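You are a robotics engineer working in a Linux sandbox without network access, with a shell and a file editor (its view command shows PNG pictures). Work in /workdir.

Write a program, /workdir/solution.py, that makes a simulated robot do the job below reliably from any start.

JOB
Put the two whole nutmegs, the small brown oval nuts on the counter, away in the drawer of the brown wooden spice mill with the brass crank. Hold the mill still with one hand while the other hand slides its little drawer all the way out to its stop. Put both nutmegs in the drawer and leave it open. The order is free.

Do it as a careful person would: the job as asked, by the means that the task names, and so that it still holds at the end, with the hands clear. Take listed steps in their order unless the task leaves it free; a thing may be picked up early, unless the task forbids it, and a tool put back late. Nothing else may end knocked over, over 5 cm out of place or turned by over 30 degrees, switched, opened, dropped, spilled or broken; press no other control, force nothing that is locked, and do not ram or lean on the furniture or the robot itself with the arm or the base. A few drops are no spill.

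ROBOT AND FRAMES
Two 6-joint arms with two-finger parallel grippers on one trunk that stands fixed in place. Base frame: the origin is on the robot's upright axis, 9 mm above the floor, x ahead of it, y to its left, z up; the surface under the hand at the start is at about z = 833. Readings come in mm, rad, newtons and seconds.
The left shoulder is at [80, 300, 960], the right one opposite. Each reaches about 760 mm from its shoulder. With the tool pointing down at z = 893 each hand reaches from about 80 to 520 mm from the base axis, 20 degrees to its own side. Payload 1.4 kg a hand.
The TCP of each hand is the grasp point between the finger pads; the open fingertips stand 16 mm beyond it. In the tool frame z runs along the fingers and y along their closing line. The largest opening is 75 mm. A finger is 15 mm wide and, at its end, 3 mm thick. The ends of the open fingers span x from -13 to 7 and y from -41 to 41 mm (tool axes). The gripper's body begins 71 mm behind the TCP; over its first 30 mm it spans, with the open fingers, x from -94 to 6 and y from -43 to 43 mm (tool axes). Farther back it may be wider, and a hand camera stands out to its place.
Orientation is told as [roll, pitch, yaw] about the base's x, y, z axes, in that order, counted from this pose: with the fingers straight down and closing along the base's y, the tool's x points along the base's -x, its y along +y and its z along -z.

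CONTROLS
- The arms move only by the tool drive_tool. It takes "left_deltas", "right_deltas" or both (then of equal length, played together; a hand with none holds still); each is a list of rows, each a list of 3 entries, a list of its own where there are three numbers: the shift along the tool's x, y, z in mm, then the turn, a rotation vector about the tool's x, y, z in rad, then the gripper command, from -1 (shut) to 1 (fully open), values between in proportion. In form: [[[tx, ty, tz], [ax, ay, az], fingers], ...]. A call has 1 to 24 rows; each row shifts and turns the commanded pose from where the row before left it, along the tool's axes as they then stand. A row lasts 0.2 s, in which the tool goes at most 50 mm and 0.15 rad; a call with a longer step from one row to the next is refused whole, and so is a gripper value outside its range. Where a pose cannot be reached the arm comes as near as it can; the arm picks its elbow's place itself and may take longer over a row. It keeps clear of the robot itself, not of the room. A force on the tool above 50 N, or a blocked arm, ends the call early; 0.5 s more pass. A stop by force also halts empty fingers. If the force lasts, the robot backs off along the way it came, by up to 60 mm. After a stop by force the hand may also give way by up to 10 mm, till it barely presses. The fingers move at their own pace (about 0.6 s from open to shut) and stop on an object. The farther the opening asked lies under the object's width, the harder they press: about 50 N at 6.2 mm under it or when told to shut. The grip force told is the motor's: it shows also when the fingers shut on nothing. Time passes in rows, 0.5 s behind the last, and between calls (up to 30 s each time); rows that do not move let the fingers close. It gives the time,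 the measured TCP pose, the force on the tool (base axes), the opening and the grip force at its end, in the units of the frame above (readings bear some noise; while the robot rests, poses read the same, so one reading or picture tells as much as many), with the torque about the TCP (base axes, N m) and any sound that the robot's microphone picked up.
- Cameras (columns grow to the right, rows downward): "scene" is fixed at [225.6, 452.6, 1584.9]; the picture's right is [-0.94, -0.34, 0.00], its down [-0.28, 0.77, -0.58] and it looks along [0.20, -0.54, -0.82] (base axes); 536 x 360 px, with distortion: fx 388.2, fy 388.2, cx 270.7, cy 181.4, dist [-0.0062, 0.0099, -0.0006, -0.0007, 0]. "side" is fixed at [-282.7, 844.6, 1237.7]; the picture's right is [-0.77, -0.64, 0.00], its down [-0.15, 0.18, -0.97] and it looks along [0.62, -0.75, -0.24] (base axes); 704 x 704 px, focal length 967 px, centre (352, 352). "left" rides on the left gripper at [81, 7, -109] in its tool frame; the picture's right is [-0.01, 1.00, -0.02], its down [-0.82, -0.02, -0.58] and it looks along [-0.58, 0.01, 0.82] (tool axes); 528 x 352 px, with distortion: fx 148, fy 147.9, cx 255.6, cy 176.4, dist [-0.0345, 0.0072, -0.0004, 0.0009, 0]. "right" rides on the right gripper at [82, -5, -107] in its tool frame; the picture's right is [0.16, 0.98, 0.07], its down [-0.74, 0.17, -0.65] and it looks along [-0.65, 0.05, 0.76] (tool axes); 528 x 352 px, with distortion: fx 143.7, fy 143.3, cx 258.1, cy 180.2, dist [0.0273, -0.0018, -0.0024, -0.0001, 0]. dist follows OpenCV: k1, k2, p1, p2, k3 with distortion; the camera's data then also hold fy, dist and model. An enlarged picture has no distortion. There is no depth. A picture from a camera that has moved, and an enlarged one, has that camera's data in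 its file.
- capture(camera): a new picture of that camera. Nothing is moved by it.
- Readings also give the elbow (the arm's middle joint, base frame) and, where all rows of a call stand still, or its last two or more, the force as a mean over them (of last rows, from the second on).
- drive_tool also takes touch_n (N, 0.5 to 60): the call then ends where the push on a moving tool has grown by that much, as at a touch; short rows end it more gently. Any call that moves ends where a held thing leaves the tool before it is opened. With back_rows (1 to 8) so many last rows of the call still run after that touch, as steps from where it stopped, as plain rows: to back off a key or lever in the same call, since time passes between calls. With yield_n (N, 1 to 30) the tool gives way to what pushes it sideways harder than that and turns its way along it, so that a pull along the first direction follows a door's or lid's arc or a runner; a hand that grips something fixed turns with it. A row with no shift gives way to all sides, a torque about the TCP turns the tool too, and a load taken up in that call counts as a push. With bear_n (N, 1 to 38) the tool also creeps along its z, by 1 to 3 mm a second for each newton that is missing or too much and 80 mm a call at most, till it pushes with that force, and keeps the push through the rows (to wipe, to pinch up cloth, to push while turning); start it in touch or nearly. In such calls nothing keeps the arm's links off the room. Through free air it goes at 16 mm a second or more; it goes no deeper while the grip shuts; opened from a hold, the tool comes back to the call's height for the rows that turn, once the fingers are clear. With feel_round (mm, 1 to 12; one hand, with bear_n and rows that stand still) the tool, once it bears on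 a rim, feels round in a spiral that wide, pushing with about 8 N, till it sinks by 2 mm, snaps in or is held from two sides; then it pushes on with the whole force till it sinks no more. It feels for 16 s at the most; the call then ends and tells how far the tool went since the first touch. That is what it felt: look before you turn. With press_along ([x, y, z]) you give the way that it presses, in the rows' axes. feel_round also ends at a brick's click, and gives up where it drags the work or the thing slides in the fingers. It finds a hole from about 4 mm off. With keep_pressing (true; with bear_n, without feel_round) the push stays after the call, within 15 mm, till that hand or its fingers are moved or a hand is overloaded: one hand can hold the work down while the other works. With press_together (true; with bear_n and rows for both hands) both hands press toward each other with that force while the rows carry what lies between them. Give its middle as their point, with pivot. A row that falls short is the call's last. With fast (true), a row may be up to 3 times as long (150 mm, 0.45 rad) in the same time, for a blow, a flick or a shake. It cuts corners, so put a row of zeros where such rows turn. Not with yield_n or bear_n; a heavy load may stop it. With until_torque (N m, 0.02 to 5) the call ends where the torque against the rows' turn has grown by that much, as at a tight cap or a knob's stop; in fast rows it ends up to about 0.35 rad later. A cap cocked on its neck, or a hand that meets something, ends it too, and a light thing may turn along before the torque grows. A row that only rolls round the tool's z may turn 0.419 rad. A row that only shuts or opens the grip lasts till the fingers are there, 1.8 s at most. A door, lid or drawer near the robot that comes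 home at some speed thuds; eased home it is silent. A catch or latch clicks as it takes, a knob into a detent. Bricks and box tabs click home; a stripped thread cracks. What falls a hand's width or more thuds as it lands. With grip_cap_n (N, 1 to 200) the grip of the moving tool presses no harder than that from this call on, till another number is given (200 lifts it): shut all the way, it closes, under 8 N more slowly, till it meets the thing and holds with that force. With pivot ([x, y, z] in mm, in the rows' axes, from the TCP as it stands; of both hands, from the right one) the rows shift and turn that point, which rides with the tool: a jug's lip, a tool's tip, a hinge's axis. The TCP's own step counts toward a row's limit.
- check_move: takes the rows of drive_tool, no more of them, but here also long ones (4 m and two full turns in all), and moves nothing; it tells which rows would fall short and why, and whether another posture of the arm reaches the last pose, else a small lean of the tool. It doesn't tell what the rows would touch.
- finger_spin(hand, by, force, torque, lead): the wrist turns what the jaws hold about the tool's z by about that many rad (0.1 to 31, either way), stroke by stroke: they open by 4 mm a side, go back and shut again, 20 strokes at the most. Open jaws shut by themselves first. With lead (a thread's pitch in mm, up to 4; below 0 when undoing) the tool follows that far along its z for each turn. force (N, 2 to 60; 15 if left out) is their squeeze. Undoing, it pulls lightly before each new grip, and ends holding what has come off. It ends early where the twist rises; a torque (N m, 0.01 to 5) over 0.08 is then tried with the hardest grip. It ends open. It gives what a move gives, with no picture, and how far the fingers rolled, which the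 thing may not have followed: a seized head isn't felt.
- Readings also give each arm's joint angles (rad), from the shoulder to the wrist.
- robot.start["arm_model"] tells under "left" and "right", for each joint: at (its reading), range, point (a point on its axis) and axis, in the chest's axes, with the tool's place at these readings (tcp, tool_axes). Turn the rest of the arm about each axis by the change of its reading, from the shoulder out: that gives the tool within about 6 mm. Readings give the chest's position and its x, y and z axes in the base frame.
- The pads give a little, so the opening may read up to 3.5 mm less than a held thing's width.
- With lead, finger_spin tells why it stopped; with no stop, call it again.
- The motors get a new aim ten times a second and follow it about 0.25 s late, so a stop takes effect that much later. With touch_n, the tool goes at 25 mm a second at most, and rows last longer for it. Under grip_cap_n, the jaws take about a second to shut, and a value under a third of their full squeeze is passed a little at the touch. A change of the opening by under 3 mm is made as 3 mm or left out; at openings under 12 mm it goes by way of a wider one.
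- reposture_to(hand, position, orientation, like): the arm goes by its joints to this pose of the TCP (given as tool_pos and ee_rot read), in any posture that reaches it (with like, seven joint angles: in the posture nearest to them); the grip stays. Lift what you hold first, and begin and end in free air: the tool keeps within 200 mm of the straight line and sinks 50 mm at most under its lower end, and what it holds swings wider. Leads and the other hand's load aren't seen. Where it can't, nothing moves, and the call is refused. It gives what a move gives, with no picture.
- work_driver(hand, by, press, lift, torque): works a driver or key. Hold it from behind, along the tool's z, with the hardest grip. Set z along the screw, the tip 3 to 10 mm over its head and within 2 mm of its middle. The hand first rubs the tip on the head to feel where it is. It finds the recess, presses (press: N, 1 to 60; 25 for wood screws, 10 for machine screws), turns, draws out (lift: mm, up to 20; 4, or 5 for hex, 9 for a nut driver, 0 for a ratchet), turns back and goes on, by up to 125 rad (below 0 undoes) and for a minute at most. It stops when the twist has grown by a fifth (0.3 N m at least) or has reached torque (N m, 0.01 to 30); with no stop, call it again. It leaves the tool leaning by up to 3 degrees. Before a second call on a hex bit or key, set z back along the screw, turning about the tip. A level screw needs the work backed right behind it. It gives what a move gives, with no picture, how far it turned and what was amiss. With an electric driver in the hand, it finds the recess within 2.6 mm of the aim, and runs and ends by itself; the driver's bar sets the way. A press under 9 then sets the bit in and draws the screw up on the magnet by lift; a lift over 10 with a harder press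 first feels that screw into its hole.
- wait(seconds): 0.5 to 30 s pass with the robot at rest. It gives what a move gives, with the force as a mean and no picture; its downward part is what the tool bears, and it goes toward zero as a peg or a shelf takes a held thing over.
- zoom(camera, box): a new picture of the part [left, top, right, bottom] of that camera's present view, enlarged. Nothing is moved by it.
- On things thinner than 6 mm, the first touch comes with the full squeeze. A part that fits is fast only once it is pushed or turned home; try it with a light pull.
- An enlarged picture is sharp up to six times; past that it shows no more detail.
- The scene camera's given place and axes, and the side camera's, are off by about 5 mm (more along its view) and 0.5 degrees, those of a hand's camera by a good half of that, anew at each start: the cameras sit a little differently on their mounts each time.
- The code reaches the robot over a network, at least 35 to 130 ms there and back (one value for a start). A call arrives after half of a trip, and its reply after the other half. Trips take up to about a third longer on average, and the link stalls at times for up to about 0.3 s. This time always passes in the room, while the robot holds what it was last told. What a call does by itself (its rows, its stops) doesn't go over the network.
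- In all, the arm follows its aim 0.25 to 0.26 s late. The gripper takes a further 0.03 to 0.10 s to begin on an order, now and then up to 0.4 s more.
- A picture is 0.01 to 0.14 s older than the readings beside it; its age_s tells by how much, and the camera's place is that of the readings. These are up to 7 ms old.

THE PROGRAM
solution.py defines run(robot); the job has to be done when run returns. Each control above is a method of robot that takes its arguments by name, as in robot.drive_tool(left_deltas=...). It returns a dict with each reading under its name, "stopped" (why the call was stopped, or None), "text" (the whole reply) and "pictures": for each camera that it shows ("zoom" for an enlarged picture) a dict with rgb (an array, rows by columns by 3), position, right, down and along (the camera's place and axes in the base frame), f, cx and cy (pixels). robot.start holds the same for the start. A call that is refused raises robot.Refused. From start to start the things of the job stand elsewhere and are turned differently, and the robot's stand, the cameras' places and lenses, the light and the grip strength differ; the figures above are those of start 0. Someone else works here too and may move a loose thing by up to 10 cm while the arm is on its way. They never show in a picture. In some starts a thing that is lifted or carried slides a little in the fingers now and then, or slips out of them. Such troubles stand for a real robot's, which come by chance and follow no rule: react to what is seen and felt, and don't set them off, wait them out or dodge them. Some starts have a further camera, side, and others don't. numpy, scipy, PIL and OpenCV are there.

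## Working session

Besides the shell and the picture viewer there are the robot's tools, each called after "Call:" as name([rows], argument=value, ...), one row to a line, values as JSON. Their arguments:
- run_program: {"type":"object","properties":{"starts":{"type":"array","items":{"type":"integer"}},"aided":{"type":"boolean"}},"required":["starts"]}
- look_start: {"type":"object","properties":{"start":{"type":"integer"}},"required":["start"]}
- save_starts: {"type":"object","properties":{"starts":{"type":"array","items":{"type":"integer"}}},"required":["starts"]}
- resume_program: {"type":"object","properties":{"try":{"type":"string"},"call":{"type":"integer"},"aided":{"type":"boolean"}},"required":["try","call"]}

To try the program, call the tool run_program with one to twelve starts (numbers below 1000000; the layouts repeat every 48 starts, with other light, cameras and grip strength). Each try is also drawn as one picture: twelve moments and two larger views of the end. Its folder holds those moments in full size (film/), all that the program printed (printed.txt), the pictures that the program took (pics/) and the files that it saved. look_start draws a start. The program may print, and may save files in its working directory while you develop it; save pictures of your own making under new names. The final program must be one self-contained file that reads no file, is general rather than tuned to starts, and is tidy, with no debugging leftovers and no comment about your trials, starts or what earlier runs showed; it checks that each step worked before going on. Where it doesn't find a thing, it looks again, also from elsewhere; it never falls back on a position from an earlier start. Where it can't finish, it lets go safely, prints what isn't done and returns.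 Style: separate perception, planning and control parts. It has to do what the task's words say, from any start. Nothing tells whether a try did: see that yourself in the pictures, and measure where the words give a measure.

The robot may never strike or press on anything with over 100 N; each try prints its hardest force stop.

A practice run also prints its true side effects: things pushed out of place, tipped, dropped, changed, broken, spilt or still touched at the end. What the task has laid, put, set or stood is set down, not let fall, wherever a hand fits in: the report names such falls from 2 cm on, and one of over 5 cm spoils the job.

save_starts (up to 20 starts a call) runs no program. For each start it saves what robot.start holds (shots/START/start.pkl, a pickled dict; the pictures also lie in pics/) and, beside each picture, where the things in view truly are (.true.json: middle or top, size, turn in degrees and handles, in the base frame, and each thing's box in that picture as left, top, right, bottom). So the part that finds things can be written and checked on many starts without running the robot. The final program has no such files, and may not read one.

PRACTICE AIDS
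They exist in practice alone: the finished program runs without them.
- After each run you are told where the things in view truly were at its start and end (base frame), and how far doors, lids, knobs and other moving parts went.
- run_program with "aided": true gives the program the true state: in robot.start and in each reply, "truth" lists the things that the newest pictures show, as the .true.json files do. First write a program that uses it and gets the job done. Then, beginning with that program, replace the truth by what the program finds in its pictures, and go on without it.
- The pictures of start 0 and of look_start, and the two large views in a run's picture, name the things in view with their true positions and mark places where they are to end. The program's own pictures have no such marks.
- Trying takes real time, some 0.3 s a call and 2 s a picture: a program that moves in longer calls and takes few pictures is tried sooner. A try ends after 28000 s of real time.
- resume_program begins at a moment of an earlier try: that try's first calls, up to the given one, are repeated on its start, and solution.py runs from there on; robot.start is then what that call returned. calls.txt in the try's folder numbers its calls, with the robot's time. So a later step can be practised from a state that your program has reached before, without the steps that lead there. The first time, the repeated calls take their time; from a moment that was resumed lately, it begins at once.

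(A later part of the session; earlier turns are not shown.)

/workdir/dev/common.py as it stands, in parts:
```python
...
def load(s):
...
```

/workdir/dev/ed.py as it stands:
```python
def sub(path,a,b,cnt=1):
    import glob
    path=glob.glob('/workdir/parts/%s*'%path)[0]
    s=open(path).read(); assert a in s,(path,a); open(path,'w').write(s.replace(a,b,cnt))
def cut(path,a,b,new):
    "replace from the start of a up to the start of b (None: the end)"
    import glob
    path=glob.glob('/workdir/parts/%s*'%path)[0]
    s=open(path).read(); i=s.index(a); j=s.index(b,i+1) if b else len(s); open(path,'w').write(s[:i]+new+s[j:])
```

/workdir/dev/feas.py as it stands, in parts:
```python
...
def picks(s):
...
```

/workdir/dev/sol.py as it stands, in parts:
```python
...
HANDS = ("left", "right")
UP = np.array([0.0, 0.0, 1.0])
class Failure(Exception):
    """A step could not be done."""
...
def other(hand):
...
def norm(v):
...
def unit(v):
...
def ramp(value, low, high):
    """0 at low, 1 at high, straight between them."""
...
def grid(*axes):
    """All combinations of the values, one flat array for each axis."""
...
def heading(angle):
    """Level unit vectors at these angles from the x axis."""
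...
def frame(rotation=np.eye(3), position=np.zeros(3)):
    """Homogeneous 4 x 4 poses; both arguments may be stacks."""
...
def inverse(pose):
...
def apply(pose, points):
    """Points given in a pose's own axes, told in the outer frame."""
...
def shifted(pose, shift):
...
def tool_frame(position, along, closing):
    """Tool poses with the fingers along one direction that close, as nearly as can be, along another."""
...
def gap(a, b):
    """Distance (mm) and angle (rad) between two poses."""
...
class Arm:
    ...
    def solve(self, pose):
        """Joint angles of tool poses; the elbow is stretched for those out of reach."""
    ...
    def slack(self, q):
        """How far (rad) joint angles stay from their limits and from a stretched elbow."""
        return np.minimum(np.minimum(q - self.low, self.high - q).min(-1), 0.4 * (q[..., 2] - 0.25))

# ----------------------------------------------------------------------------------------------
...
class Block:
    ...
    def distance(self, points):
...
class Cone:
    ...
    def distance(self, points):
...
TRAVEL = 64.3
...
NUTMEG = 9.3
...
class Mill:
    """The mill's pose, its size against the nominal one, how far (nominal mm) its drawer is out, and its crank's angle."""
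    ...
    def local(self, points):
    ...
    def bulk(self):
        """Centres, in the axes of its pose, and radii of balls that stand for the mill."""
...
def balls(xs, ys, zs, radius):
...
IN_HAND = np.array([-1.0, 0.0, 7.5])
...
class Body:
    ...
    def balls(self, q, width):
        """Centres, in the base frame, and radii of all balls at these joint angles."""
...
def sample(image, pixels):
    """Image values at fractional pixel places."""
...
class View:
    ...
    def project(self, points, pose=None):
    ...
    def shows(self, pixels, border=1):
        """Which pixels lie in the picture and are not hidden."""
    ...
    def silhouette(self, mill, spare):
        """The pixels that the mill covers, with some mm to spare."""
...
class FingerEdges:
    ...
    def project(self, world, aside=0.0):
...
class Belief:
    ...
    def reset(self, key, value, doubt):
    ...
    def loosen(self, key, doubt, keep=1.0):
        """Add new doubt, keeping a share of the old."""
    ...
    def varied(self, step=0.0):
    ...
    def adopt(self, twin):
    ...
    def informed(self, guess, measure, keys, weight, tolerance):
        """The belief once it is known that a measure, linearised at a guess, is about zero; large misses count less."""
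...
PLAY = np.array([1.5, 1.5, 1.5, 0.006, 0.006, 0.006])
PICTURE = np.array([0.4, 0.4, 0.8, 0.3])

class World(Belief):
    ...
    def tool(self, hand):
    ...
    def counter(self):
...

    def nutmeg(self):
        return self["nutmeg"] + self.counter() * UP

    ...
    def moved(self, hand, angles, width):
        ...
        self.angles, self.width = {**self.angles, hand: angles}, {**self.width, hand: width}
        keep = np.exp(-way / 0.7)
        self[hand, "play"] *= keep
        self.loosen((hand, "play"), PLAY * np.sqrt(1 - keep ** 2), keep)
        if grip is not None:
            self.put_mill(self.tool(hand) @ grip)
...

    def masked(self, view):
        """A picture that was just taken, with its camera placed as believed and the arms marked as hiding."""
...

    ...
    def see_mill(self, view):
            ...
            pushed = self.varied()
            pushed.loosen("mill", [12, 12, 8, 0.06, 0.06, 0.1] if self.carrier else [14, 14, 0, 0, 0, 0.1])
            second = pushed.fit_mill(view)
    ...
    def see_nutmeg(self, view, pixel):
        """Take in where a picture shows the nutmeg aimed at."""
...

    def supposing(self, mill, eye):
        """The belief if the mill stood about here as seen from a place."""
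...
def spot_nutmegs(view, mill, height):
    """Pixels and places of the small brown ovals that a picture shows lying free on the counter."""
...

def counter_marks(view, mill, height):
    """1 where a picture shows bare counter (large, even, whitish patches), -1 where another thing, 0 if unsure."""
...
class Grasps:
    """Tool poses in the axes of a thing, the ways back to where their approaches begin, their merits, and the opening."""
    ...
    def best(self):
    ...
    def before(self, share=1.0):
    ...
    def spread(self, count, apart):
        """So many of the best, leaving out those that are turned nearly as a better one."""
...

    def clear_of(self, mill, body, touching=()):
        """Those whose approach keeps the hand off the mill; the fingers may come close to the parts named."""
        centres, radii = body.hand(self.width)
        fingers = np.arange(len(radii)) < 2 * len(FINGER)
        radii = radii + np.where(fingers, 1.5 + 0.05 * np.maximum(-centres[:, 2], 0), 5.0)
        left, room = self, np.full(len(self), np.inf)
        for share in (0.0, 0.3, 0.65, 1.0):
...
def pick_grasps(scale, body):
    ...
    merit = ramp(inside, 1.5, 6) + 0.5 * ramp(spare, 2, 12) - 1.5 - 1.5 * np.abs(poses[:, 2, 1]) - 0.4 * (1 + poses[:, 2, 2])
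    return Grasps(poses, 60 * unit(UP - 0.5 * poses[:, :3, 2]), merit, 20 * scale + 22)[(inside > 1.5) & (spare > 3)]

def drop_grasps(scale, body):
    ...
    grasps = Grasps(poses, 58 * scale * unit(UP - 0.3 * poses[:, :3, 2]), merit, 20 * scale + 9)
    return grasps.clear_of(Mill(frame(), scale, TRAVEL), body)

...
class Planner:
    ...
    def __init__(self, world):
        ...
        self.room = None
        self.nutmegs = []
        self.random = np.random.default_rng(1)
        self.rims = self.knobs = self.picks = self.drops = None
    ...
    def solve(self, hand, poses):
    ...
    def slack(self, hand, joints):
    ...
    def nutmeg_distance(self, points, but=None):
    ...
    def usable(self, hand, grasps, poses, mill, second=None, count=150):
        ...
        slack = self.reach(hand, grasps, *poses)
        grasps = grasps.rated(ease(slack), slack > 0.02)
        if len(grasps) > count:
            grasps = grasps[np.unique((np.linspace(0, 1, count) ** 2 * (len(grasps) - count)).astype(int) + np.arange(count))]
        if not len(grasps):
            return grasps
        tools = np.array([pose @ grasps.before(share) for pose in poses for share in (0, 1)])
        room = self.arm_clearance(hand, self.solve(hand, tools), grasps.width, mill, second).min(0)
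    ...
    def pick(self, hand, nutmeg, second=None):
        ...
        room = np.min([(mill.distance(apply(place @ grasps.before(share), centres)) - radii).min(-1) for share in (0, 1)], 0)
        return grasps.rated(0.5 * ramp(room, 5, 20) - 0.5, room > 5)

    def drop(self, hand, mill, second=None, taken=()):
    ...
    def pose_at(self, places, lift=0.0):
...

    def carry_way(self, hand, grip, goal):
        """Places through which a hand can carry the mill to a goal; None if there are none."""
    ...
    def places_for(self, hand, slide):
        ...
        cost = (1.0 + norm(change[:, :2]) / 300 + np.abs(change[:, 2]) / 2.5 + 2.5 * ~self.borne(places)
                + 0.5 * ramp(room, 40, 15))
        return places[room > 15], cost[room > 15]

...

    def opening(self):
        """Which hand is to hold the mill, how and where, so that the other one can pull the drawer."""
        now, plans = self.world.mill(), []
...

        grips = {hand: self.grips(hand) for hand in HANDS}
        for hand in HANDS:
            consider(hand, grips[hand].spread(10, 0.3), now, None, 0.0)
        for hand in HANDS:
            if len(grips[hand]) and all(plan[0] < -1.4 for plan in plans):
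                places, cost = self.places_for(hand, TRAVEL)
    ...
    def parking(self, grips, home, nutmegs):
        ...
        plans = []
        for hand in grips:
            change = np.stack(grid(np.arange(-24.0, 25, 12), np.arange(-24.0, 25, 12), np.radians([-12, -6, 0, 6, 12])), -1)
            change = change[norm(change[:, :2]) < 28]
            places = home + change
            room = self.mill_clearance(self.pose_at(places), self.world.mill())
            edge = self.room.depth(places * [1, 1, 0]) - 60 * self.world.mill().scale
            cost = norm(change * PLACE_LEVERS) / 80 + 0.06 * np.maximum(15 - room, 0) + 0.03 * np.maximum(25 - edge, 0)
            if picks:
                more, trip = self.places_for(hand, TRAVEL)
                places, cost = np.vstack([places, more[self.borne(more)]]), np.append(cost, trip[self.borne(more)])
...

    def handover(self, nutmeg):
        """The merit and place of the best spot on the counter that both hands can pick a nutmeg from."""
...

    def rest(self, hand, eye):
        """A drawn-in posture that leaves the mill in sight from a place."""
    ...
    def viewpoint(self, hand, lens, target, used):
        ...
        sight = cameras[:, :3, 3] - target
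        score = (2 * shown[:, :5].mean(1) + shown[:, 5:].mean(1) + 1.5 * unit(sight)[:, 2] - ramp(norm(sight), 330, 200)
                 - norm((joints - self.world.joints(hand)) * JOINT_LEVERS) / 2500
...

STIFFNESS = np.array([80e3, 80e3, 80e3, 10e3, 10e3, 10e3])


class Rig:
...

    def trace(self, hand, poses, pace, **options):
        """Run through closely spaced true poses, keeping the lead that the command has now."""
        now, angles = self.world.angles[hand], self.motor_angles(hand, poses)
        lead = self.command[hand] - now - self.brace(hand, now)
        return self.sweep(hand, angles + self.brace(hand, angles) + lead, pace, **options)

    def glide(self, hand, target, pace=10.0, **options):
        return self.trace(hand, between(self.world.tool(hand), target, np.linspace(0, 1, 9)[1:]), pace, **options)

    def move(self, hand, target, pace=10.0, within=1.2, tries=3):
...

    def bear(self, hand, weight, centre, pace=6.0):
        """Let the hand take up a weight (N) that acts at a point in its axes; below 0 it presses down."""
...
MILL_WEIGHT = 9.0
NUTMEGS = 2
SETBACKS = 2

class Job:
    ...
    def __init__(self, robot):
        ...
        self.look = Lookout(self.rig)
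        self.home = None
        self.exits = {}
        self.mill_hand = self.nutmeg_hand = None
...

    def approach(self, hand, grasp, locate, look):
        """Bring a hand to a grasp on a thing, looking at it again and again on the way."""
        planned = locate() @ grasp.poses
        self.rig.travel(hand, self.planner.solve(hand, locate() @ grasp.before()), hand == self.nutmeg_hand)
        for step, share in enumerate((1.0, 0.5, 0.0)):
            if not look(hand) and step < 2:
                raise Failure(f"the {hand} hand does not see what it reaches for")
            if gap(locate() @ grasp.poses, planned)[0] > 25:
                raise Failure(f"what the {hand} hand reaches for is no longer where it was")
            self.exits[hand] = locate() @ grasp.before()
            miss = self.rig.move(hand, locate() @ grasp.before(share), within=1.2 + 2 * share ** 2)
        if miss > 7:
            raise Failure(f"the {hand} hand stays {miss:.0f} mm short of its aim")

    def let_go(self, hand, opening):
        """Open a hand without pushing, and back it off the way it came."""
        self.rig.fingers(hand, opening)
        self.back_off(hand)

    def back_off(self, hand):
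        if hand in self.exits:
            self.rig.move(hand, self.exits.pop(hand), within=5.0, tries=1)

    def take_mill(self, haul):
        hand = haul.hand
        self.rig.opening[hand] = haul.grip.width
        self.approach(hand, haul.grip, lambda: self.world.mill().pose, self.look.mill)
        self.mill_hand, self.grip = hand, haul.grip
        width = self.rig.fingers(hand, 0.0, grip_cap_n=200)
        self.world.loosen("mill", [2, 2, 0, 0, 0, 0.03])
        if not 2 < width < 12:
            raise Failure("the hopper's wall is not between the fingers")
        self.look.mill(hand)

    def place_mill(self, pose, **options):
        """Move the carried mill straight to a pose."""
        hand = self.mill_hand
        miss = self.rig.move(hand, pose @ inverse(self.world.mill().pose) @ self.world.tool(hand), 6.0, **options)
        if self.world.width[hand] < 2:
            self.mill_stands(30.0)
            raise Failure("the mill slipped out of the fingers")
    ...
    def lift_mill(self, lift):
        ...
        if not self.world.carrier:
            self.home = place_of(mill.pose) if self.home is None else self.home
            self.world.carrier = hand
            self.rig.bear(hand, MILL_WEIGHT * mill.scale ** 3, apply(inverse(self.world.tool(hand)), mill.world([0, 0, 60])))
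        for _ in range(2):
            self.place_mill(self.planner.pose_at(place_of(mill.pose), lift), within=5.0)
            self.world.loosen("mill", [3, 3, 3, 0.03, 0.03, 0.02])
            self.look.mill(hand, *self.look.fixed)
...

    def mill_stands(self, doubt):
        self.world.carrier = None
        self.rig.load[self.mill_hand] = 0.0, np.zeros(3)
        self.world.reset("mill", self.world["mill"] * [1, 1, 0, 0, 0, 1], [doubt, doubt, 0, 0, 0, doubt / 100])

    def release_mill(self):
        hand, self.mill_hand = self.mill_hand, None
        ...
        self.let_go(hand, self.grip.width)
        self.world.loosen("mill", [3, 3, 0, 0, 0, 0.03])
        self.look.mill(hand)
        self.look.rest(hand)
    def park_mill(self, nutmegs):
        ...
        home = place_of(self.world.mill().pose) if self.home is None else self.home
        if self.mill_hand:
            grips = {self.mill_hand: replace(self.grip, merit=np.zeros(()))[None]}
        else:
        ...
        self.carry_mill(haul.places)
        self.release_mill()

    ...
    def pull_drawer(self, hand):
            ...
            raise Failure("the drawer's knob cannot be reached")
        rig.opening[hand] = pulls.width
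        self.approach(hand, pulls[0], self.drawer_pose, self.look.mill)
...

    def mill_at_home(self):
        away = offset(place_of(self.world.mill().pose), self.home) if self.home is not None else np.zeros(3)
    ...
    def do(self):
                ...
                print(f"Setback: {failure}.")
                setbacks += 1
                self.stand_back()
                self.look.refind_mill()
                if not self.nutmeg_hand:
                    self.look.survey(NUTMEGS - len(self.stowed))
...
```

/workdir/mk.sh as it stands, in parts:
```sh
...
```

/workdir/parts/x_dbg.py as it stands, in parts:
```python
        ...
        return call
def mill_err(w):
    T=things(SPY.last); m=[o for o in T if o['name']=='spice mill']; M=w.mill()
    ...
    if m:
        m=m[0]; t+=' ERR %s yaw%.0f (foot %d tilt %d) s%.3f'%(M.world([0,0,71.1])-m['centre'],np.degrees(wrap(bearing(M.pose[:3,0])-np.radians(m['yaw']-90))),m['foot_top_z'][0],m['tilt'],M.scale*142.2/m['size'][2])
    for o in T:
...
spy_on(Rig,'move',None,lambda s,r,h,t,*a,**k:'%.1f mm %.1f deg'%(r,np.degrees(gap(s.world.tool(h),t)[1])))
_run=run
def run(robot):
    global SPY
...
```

View /tmp/p.png

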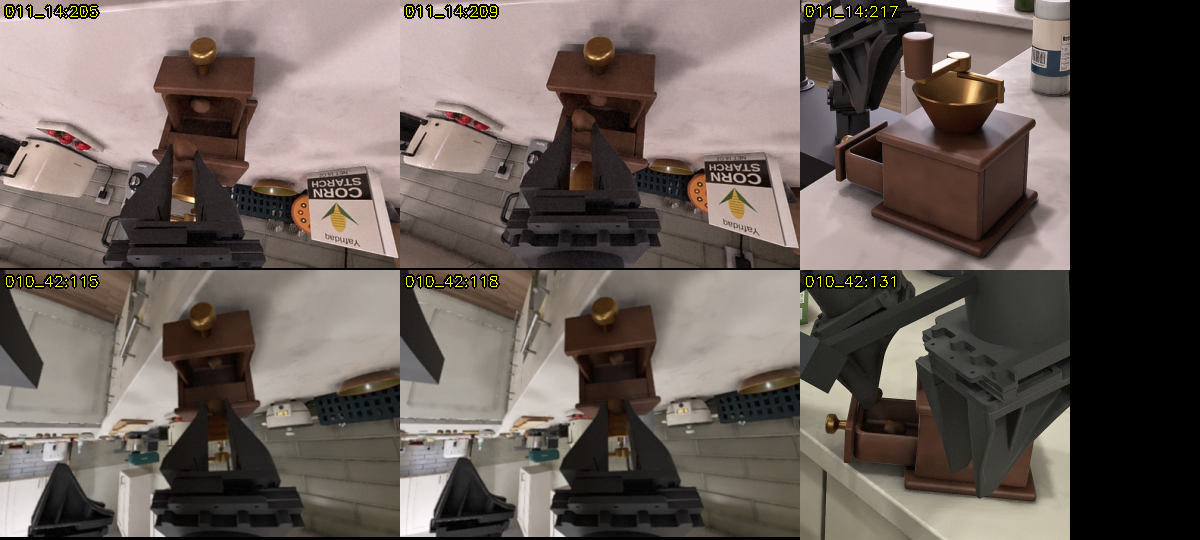

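```bash
cd /workdir/dev; cat >> t_fric2.py <<'E'
def fwd2(d,s,j):
    g=np.linspace(-.04,.04,801)[:,None]+dc[:,j]
    c=g+(d*1e-3*np.sign(g)-np.clip(L0[:,j],-d*1.2e-3,d*1.2e-3))*.85*(1-np.exp(-abs(g)/(s*1e-3)))
    return np.array([np.interp(dc[k,j],np.maximum.accumulate(c[:,k]),g[:,k]) for k in range(len(dc))])-dq[:,j]
for D in ([4,11.5,8,7,7,5],[4,10,7,6,6,4],[4,13,9,8,8,5]):
  for s in (1.5,3,5): print(D,s,tcp(np.array([fwd2(D[j],s,j) for j in range(6)]).T))
E
python t_fric2.py ../runs/012* | tail -9
python - <<'E'
from ed import *
# --- rig
sub('p8','10e3, 10e3, 10e3])\n','10e3, 10e3, 10e3])\nFRICTION = np.array([0.004, 0.0115, 0.008, 0.007, 0.007, 0.005])\n')
cut('p8','    def trace(','    def glide(','''    def trace(self, hand, poses, pace, **options):
        """Run through closely spaced true poses, with the command leading by what load and friction take."""
        now, angles = self.world.angles[hand], self.motor_angles(hand, poses)
        lead = self.command[hand] - now - self.brace(hand, now)
        rubbing = FRICTION * np.sign(angles - now) - np.clip(lead, -1.2 * FRICTION, 1.2 * FRICTION)
        lead = lead + 0.85 * rubbing * (1 - np.exp(-np.abs(angles - now) / 0.003))
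        return self.sweep(hand, angles + self.brace(hand, angles) + lead, pace, **options)

''')
sub('p8','''    def bear(''','''    def touch_down(self, hand, target):
        """Go to a pose and on below it until the hand comes no lower. False if it meets nothing."""
        for depth in np.arange(2.0, 23, 4):
            height = self.world.tool(hand)[2, 3]
            self.glide(hand, shifted(target, -depth * UP), 6.0)
            if self.world.tool(hand)[2, 3] > max(height - 1.3, target[2, 3] - depth + 4):
                return True
        return False

    def bear(''')
sub('p1','''        """How far (rad) joint angles stay from their limits and from a stretched elbow."""
        return np.minimum(np.minimum(q - self.low, self.high - q).min(-1), 0.4 * (q[..., 2] - 0.25))
''','''        """How far (rad) joint angles stay from their limits, a stretched elbow and a wrist right over the base."""
        out = self.offset + np.sin(np.cumsum(q[..., 1:4], -1)) @ self.lengths
        return np.min([np.minimum(q - self.low, self.high - q).min(-1), 0.4 * (q[..., 2] - 0.25), (out - 50) / 300], 0)

''')
# --- world
sub('p4','''    def supposing(''','''    def feel_counter(self, hand):
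        """Take in that a hand rests on the counter."""
        centres, radii = self.bodies[hand].hand(self.width[hand])

        def misses(world):
            return np.min(apply(world.tool(hand), centres)[:, 2] - radii, keepdims=True) - world.counter()

        self.adopt(self.informed(self, misses, [(hand, "joints"), (hand, "play"), "size"], np.ones(1), 1e3))

    def supposing(''')
sub('p4','''        keep = np.exp(-way / 0.7)
        self[hand, "play"] *= keep
        self.loosen((hand, "play"), PLAY * np.sqrt(1 - keep ** 2), keep)
''','''        keep = np.exp(-way / (0.7 if grip is None else 3.0))
        self[hand, "play"] *= keep
        self.loosen((hand, "play"), (PLAY if grip is None else LOADED_PLAY) * np.sqrt(1 - keep ** 2), keep)
''')
sub('p4','PICTURE = ','LOADED_PLAY = 3 * PLAY\nPICTURE = ')
sub('p4','''    def masked(''','''    def lifted(self, hand):
        self.carrier = hand
        self.loosen((hand, "play"), LOADED_PLAY)

    def landed(self, doubt):
        """The carried mill stands on the counter again, so many mm from where it is believed to."""
        self.reset((self.carrier, "play"), 0.0, PLAY)
        self.reset("mill", self["mill"] * [1, 1, 0, 0, 0, 1], [doubt, doubt, 0, 0, 0, doubt / 100])
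        self.carrier = None

    def jolted(self, doubt):
        """The mill may have been pushed by some mm."""
        free = float(self.carrier is not None)
        self.loosen("mill", doubt * np.array([1, 1, 0.8 * free, 0.007 * free, 0.007 * free, 0.009]))

    def masked(''')
sub('p4','''pushed.loosen("mill", [12, 12, 8, 0.06, 0.06, 0.1] if self.carrier else [14, 14, 0, 0, 0, 0.1])''','pushed.jolted(13.0)')
# --- tolerant tracker
sub('p5','''def counter_marks(''','''def track_nutmeg(view, mill, place):
    """The pixel of a nutmeg that lies close to a place, though partly hidden; None if there is none."""
    radius = NUTMEG * mill.scale
    across, down = np.meshgrid(*[np.arange(-36.0, 37)] * 2)
    facing = tool_frame(place, place - view.pose[:3, 3], view.pose[:3, 1])
    pixels = view.project(apply(facing, np.stack([across, down, 0 * down], -1)))
    usable = view.shows(pixels) & (sample(view.silhouette(mill, 1.5).astype(np.float32), pixels) < 0.5)
    brown = sample(ramp(view.brown, 0.15, 0.45) * ramp(view.tone[..., 2], 0.55, 0.4), pixels)
    apart = np.hypot(across, down)
    disc, ring = apart[18:-18, 18:-18] < radius, np.abs(apart[18:-18, 18:-18] - 1.5 * radius) < 0.25 * radius
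    score = (cv2.filter2D((2.0 * brown - 1) * usable, -1, disc / disc.sum())
             - 1.5 * cv2.filter2D(1.0 * brown * usable, -1, ring / ring.sum()) - apart / 150 - (apart > 16))
    return pixels.reshape(-1, 2)[score.argmax()] if score.max() > 0.2 else None


def counter_marks(''')
# --- grasps
sub('p6','''    def clear_of(self, mill, body, touching=()):
        """Those whose approach keeps the hand off the mill; the fingers may come close to the parts named."""
''','''    def clear_of(self, mill, body, touching=(), laden=False):
        """Those whose approach keeps hand and nutmeg off the mill; the fingers may come close to the parts named."""
''')
sub('p6','''        left, room = self, np.full''','''        if laden:
            centres, radii, fingers = np.vstack([centres, IN_HAND]), np.append(radii, 13.5 * mill.scale), np.append(fingers, True)
        left, room = self, np.full''')
sub('p6','return grasps.clear_of(Mill(frame(), scale, TRAVEL), body)','return grasps.clear_of(Mill(frame(), scale, TRAVEL), body, laden=True)')
sub('p6','''    return Grasps(poses, 60 * unit(UP - 0.5 * poses[:, :3, 2]), merit, 20 * scale + 22)[(inside > 1.5) & (spare > 3)]''','''    backs = 60 * unit(UP - 0.5 * poses[:, :3, 2])
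    merit -= 0.4 * ramp(unit((poses @ body.camera)[:, :3, 3] + backs)[:, 2], 0.75, 0.35)
    return Grasps(poses, backs, merit, 20 * scale + 22)[(inside > 1.5) & (spare > 3)]''')
# --- planner
sub('p7','''        return grasps.rated(0.5 * ramp(room, 5, 20) - 0.5, room > 5)
''','''        eyes = (grasps.before(0.6) @ self.world.bodies[hand].camera)[:, None, :3, 3]
        lines = nutmeg + np.linspace(-0.2, 0.8, 16)[:, None] * eyes
        sight = np.minimum(mill.distance(lines), self.nutmeg_distance(lines, nutmeg)).min(-1)
        return grasps.rated(0.5 * ramp(room, 5, 20) + 0.8 * ramp(sight, 0, 16) - 1.3, room > 5)
''')
sub('p7','''        self.nutmegs = []
''','''        self.nutmegs, self.failed = [], []
''')
sub('p7','''        grasps = grasps.rated(ease(slack), slack > 0.02)
''','''        grasps = grasps.rated(ease(slack), slack > 0.02)
        for failed in self.failed:
            change = inverse(failed) @ poses[0] @ grasps.poses
            alike = (norm(change[:, :3, 3]) < 30) & (np.trace(change, axis1=1, axis2=2) > 2 + 2 * np.cos(0.3))
            grasps = grasps.rated(-0.7 * alike, np.ones(len(grasps), bool))
''')
sub('p7','''        score = (2 * shown[:, :5].mean(1)''','''        score = (9 * (self.slack(hand, joints) > 0.12) + 2 * shown[:, :5].mean(1)''')
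cut('p7','    def handover(','    def rest(','''    def handover(self, nutmeg, hands=HANDS):
        """The merit and place of the best free spot to lay a nutmeg on, within reach of these hands."""
        spots = np.stack(grid(np.arange(0.0, 720, 30), np.arange(-840.0, 841, 30), nutmeg[2:]), -1)
        room = np.min([self.room.depth(spots) - 20, self.room.distance(spots), self.world.mill().distance(spots) - 20,
                       self.nutmeg_distance(spots, nutmeg) + 10], 0)
        spots, room = spots[room > 45], room[room > 45]
        gain = 0.5 * ramp(room, 45, 110) - 0.5 - norm(spots - nutmeg) / 1500
        some = self.picks.spread(150, 0.4)
        promise = gain + sum(self.promise(hand, some, frame(position=spots)) for hand in hands)
        rated = [(gain[k] + sum(self.pick(hand, spots[k]).best() for hand in hands), spots[k]) for k in np.argsort(-promise)[:6]]
        return max(rated, key=lambda entry: entry[0], default=(-np.inf, None))

    def clearing(self):
        """The nutmeg that the drawer would come out over, the hand to take it aside, and the spot; None if there is none."""
        later = copy.copy(self)
        later.world = self.world.varied()
        later.world["works"] = [TRAVEL, self.world.mill().crank]
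        for nutmeg in self.nutmegs:
            now, then = (planner.world.mill().distance(nutmeg[None])[0] for planner in (self, later))
            if then < min(45, now - 10):
                pick = {hand: self.pick(hand, nutmeg).best() for hand in HANDS}
                giver = max(HANDS, key=pick.get)
                taker = max(HANDS, key=lambda hand: later.drop(hand, later.world.mill()).best() + (hand == giver))
                merit, spot = later.handover(nutmeg, sorted({giver, taker}))
                if np.isfinite(pick[giver] + merit):
                    return nutmeg, giver, spot
        return None

''')
sub('p7','''    def opening(self):
        """Which hand is to hold the mill, how and where, so that the other one can pull the drawer."""''','''    def opening(self, grips):
        """With which of these grips of each hand the mill is to be held, and where, so that the other can pull the drawer."""''')
sub('p7','''        grips = {hand: self.grips(hand) for hand in HANDS}
        for hand in HANDS:
            consider(hand, grips[hand].spread(10, 0.3), now, None, 0.0)
        for hand in HANDS:
''','''        for hand in grips:
            consider(hand, grips[hand].spread(10, 0.3), now, None, 0.0)
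        for hand in grips:
''')
sub('p7','''                + 0.5 * ramp(room, 40, 15))
''','''                + 0.5 * ramp(room, 40, 15) + self.crowding(places, mill))
''')
sub('p7','''    def carry_way(''','''    def crowding(self, places, mill):
        """What it costs that the mill, at these places, is in the way of picking up the nutmegs."""
        centres, radii = mill.bulk()
        return 1.5 * ramp((self.nutmeg_distance(apply(self.pose_at(places), centres)) - radii).min(-1), 45, 10)

    def carry_way(''')
sub('p7',''' + 0.03 * np.maximum(25 - edge, 0)
''',''' + 0.03 * np.maximum(25 - edge, 0)
            cost += self.crowding(places, self.world.mill())
''')
# --- lookout
cut('p9a','    def nutmeg(','    def rest(','''    def nutmeg(self, camera):
        """Look for the nutmeg aimed at; a hand looks farther round if it is not in its place. True if it was seen."""
        world = self.world
        others = [nutmeg for nutmeg in self.planner.nutmegs if norm(nutmeg - world.nutmeg()) > 12]
        for reach in (22.0, 140.0)[:1 + (camera in HANDS)]:
            view = self.close_up(camera, world.nutmeg() + (reach + 45) * heading(np.arange(8) * np.pi / 4))
            if view is None:
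                continue
            seen = [(norm(place - world.nutmeg()), pixel) for pixel, place in zip(*spot_nutmegs(view, world.mill(), world.counter()))
                    if all(norm(place - nutmeg) > min(norm(place - world.nutmeg()), 30) for nutmeg in others)]
            away, pixel = min(seen, key=lambda entry: entry[0], default=(np.inf, None))
            if away > reach:
                away, pixel = 0.0, track_nutmeg(view, world.mill(), world.nutmeg()) if camera in HANDS else None
            if pixel is not None:
                world.loosen("nutmeg", np.array([1, 1, 0]) * (away if away > 14 else 0.5))
                world.see_nutmeg(view, pixel)
                self.planner.nutmegs = others + [world.nutmeg()]
                return True
        return False

''')
# --- job
cut('p9b','    def approach(','    def place_mill(','''    def approach(self, hand, grasp, locate, look):
        """Bring a hand close to a grasp on a thing, looking at it again and again, and return the grasp's pose."""
        self.aim = locate() @ grasp.poses
        self.rig.travel(hand, self.planner.solve(hand, locate() @ grasp.before()), hand == self.nutmeg_hand)
        for share in (1.0, 0.5, 0.0):
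            if not look(hand) and share > 0:
                raise Failure(f"the {hand} hand does not see what it reaches for")
            if gap(locate() @ grasp.poses, self.aim)[0] > 25:
                raise Failure(f"what the {hand} hand reaches for is no longer where it was")
            self.exits[hand] = locate() @ grasp.before()
            if share > 0:
                self.rig.move(hand, locate() @ grasp.before(share), within=1.0 + 3 * share ** 2)
        return locate() @ grasp.poses

    def arrive(self, hand, pose):
        miss = self.rig.move(hand, pose, 7.0, tries=2)
        if miss > 6:
            raise Failure(f"the {hand} hand stays {miss:.0f} mm short of its aim")

    def let_go(self, hand, opening):
        """Open a hand without pushing, and back it off the way it came."""
        self.rig.relax(hand)
        self.rig.fingers(hand, opening)
        self.back_off(hand)

    def back_off(self, hand):
        if hand in self.exits:
            self.rig.move(hand, self.exits.pop(hand), within=6.0, tries=1)

    def mill_grips(self):
        """The grips on the mill to choose from: the one that a hand has, or all that each hand can take."""
        if self.mill_hand:
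            pose = inverse(self.world.mill().pose) @ self.world.tool(self.mill_hand)
            return {self.mill_hand: replace(self.grip, poses=pose, merit=np.zeros(()))[None]}
        return {hand: self.planner.grips(hand) for hand in HANDS}

    def take_mill(self, haul):
        """Grip the mill by its hopper, unless it is held already, and carry it as planned."""
        hand = haul.hand
        if not self.mill_hand:
            self.rig.opening[hand] = haul.grip.width
            self.arrive(hand, self.approach(hand, haul.grip, lambda: self.world.mill().pose, self.look.mill))
            self.home = place_of(self.world.mill().pose) if self.home is None else self.home
            self.mill_hand, self.grip = hand, haul.grip
            width = self.rig.fingers(hand, 0.0, grip_cap_n=200)
            self.world.jolted(2.5)
            if not 2 < width < 12:
                raise Failure("the hopper's wall is not between the fingers")
            self.look.mill(hand)
        self.carry_mill(haul.places)

''')
sub('p9b','''            self.home = place_of(mill.pose) if self.home is None else self.home
            self.world.carrier = hand
''','''            self.world.lifted(hand)
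''')
sub('p9b','self.world.loosen("mill", [3, 3, 3, 0.03, 0.03, 0.02])','self.world.jolted(3.5)')
cut('p9b','    def mill_stands(','    def release_mill','''    def mill_stands(self, doubt):
        self.rig.load[self.mill_hand] = 0.0, np.zeros(3)
        self.world.landed(doubt)

''')
sub('p9b','''        self.world.loosen("mill", [3, 3, 0, 0, 0, 0.03])
''','''        self.world.jolted(3.0)
''')
cut('p9b','''        if self.mill_hand:
            grips = {self''','        self.release_mill()','''        self.take_mill(self.planner.parking(self.mill_grips(), home, nutmegs))
''')
cut('p9b','''        rig.opening[hand] = pulls.width''','    def mill_at_home','''        if not world.carrier:
            rig.bear(self.mill_hand, -HOLDING_DOWN, np.zeros(3))
            world.jolted(2.0)
        rig.opening[hand] = pulls.width
        self.arrive(hand, self.approach(hand, pulls[0], self.drawer_pose, self.look.mill))
        rig.fingers(hand, 0.0, grip_cap_n=200)
        start = world.mill().slide - world.mill().local(world.tool(hand)[:3, 3])[0]
        for _ in range(8):
            mill = world.mill()
            if not 14 < world.width[hand] / mill.scale < 25:
                raise Failure("the drawer's knob is not between the fingers")
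            rig.glide(hand, shifted(world.tool(hand), max((TRAVEL - mill.slide) * mill.scale, 4.0) * mill.pose[:3, 0]), 6.0)
            self.exits[hand] = shifted(world.tool(hand), mill.pose[:3, :3] @ pulls.backs[0])
            world.reset("works", [min(start + mill.local(world.tool(hand)[:3, 3])[0], TRAVEL), mill.crank], [2.0, 0.06])
            world.jolted(3.0)
            self.look.drawer(hand)
            if world.mill().slide < mill.slide + 1.5 and self.drawer_open():
                break
        self.let_go(hand, pulls.width)
        world.jolted(2.0)
        self.look.drawer(hand, *self.look.fixed)
        self.look.rest(hand)

    def drawer_open(self):
        return self.world.mill().slide > TRAVEL - 2.5

    def open_drawer(self):
        haul = self.planner.opening(self.mill_grips())
        errand = self.planner.clearing() if len(haul.places) == 1 else None
        if errand:
            return self.move_nutmeg(*errand)
        self.take_mill(haul)
        if not len(self.planner.pull(other(haul.hand), self.world.mill(), self.world.balls(haul.hand))):
            haul = self.planner.opening(self.mill_grips())
            self.take_mill(haul)
        self.pull_drawer(other(haul.hand))
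        if not self.drawer_open():
            raise Failure("the drawer is not out to its stop")
        if len(haul.places) > 1:
            self.park_mill(self.planner.nutmegs)
        else:
            self.release_mill()

    def holds_nutmeg(self, hand):
        return 12 < self.world.width[hand] / self.world.mill().scale < 26

    def pick_nutmeg(self, hand, nutmeg):
        """Come down round a nutmeg till the fingertips feel the counter, centre them on it, and lift it."""
        world, rig = self.world, self.rig

        def locate():
            return frame(position=world.nutmeg())

        world.reset("nutmeg", [*nutmeg[:2], NUTMEG * world.mill().scale], [8.0, 8.0, 0.6])
        self.look.nutmeg("scene")
        grasps = self.planner.pick(hand, world.nutmeg())
        if not len(grasps):
            raise Failure("the nutmeg cannot be reached")
        rig.opening[hand] = grasps.width
        if rig.touch_down(hand, self.approach(hand, grasps[0], locate, self.look.nutmeg)):
            rig.relax(hand, 0.6)
            world.feel_counter(hand)
        self.look.nutmeg(hand)
        target = locate() @ grasps.poses[0]
        if gap(world.tool(hand), target)[0] > 3:
            rig.relax(hand)
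            rig.move(hand, shifted(target, 5 * UP), within=2.0)
            rig.move(hand, shifted(target, -UP), within=2.0, tries=1)
        rig.fingers(hand, 0.0, grip_cap_n=20)
        self.held = apply(inverse(world.tool(hand)), world.nutmeg()) * [1, 0, 1]
        self.back_off(hand)
        if not self.holds_nutmeg(hand):
            raise Failure("the nutmeg is not between the fingers")
        self.nutmeg_hand = hand
        self.planner.nutmegs.pop()

    def set_nutmeg_down(self, grasps, locate, look):
        """Bring the held nutmeg to the best of these grasps and open the fingers a little."""
        hand = self.nutmeg_hand

        def check():
            if not self.holds_nutmeg(hand):
                self.nutmeg_hand = None
                raise Failure("the nutmeg slipped out of the fingers")
            return True

        if not len(grasps):
            raise Failure("there is no way to set the nutmeg down")
        self.arrive(hand, self.approach(hand, grasps[0], locate, lambda _: check() and look(hand)))
        check()
        self.nutmeg_hand = None
        self.let_go(hand, self.world.width[hand] + 10)

    def lay_nutmeg(self, spot):
        hand = self.nutmeg_hand
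        self.set_nutmeg_down(self.planner.pick(hand, spot), lambda: frame(position=spot + 2 * UP), lambda _: True)
        self.planner.nutmegs.append(spot)
        self.look.rest(hand)

    def drop_nutmeg(self):
        hand = self.nutmeg_hand
        drops = self.planner.drop(hand, self.world.mill(), taken=self.stowed)
        self.set_nutmeg_down(drops, lambda: self.world.mill().pose, self.look.mill)
        self.stowed.append(apply(drops.poses[0], IN_HAND))
        self.look.drawer(hand)
        self.look.rest(hand)

    def move_nutmeg(self, nutmeg, hand, spot):
        """Take a nutmeg to a spot on the counter, or to the drawer if there is none."""
        self.pick_nutmeg(hand, nutmeg)
        if spot is None:
            self.drop_nutmeg()
        else:
            self.lay_nutmeg(spot)

    def stow_nutmeg(self):
        """Put a nutmeg into the drawer, or within reach of the hand that can."""
        if self.nutmeg_hand:
            return self.drop_nutmeg()
        if not self.planner.nutmegs:
            raise Failure("no further nutmeg is to be seen")
        errand = self.planner.errand()
        if errand is None:
            raise Failure("no hand can take a nutmeg to the drawer")
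        self.move_nutmeg(*errand)

''')
sub('p9b','NUTMEGS = 2\n','HOLDING_DOWN = 10.0\nNUTMEGS = 2\n')
sub('p9b','        self.home = None\n','        self.home = self.aim = self.grip = None\n')
sub('p9b','''                setbacks += 1
''','''                setbacks += 1
                self.planner.failed += [] if self.aim is None else [self.aim]
                self.aim = None
''')
sub('p9b','SETBACKS = 2','SETBACKS = 3')
sub('x_dbg',"_run=run\n",'''spy_on(World,'feel_counter',lambda s,h:'believed %.1f over'%((apply(s.tool(h),s.bodies[h].hand(s.width[h])[0])[:,2]-s.bodies[h].hand(0)[1]).min()-s.counter()))
spy_on(Job,'pick_nutmeg',None,lambda s,r,h,n:'held %s w %.1f'%(s.held,s.world.width[h]))
spy_on(Job,'drop_nutmeg',None,lambda s,r:'spot %s'%(s.stowed[-1]/s.world.mill().scale-[0,0,25.3]))
spy_on(Planner,'clearing',None,lambda s,r:r)
_run=run
''')
sub('x_dbg',"""        m=m[0]; t+=' ERR""","""        m=m[0]; key=(m['centre'][:2],m['yaw'])
        if key!=_pos[0]: _pos[0]=key; t+=' @%d,%d,%d'%(*key[0],key[1])
        t+=' ERR""")
sub('x_dbg',"def mill_err","_pos=[None]\ndef mill_err")
E
cd ..; ./mk.sh
```

```text
[4, 11.5, 8, 7, 7, 5] 1.5 (array([1.58, 3.23]), array([1.27, 3.08]))
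[4, 11.5, 8, 7, 7, 5] 3 (array([1.58, 3.42]), array([1.17, 2.92]))
[4, 11.5, 8, 7, 7, 5] 5 (array([1.54, 3.5 ]), array([1.13, 2.82]))
[4, 10, 7, 6, 6, 4] 1.5 (array([1.57, 3.66]), array([1.29, 2.78]))
[4, 10, 7, 6, 6, 4] 3 (array([1.61, 3.9 ]), array([1.17, 2.74]))
[4, 10, 7, 6, 6, 4] 5 (array([1.59, 4.2 ]), array([1.18, 2.73]))
[4, 13, 9, 8, 8, 5] 1.5 (array([1.73, 2.95]), array([1.22, 3.19]))
[4, 13, 9, 8, 8, 5] 3 (array([1.67, 3.  ]), array([1.18, 3.15]))
[4, 13, 9, 8, 8, 5] 5 (array([1.56, 3.02]), array([1.13, 2.98]))
```

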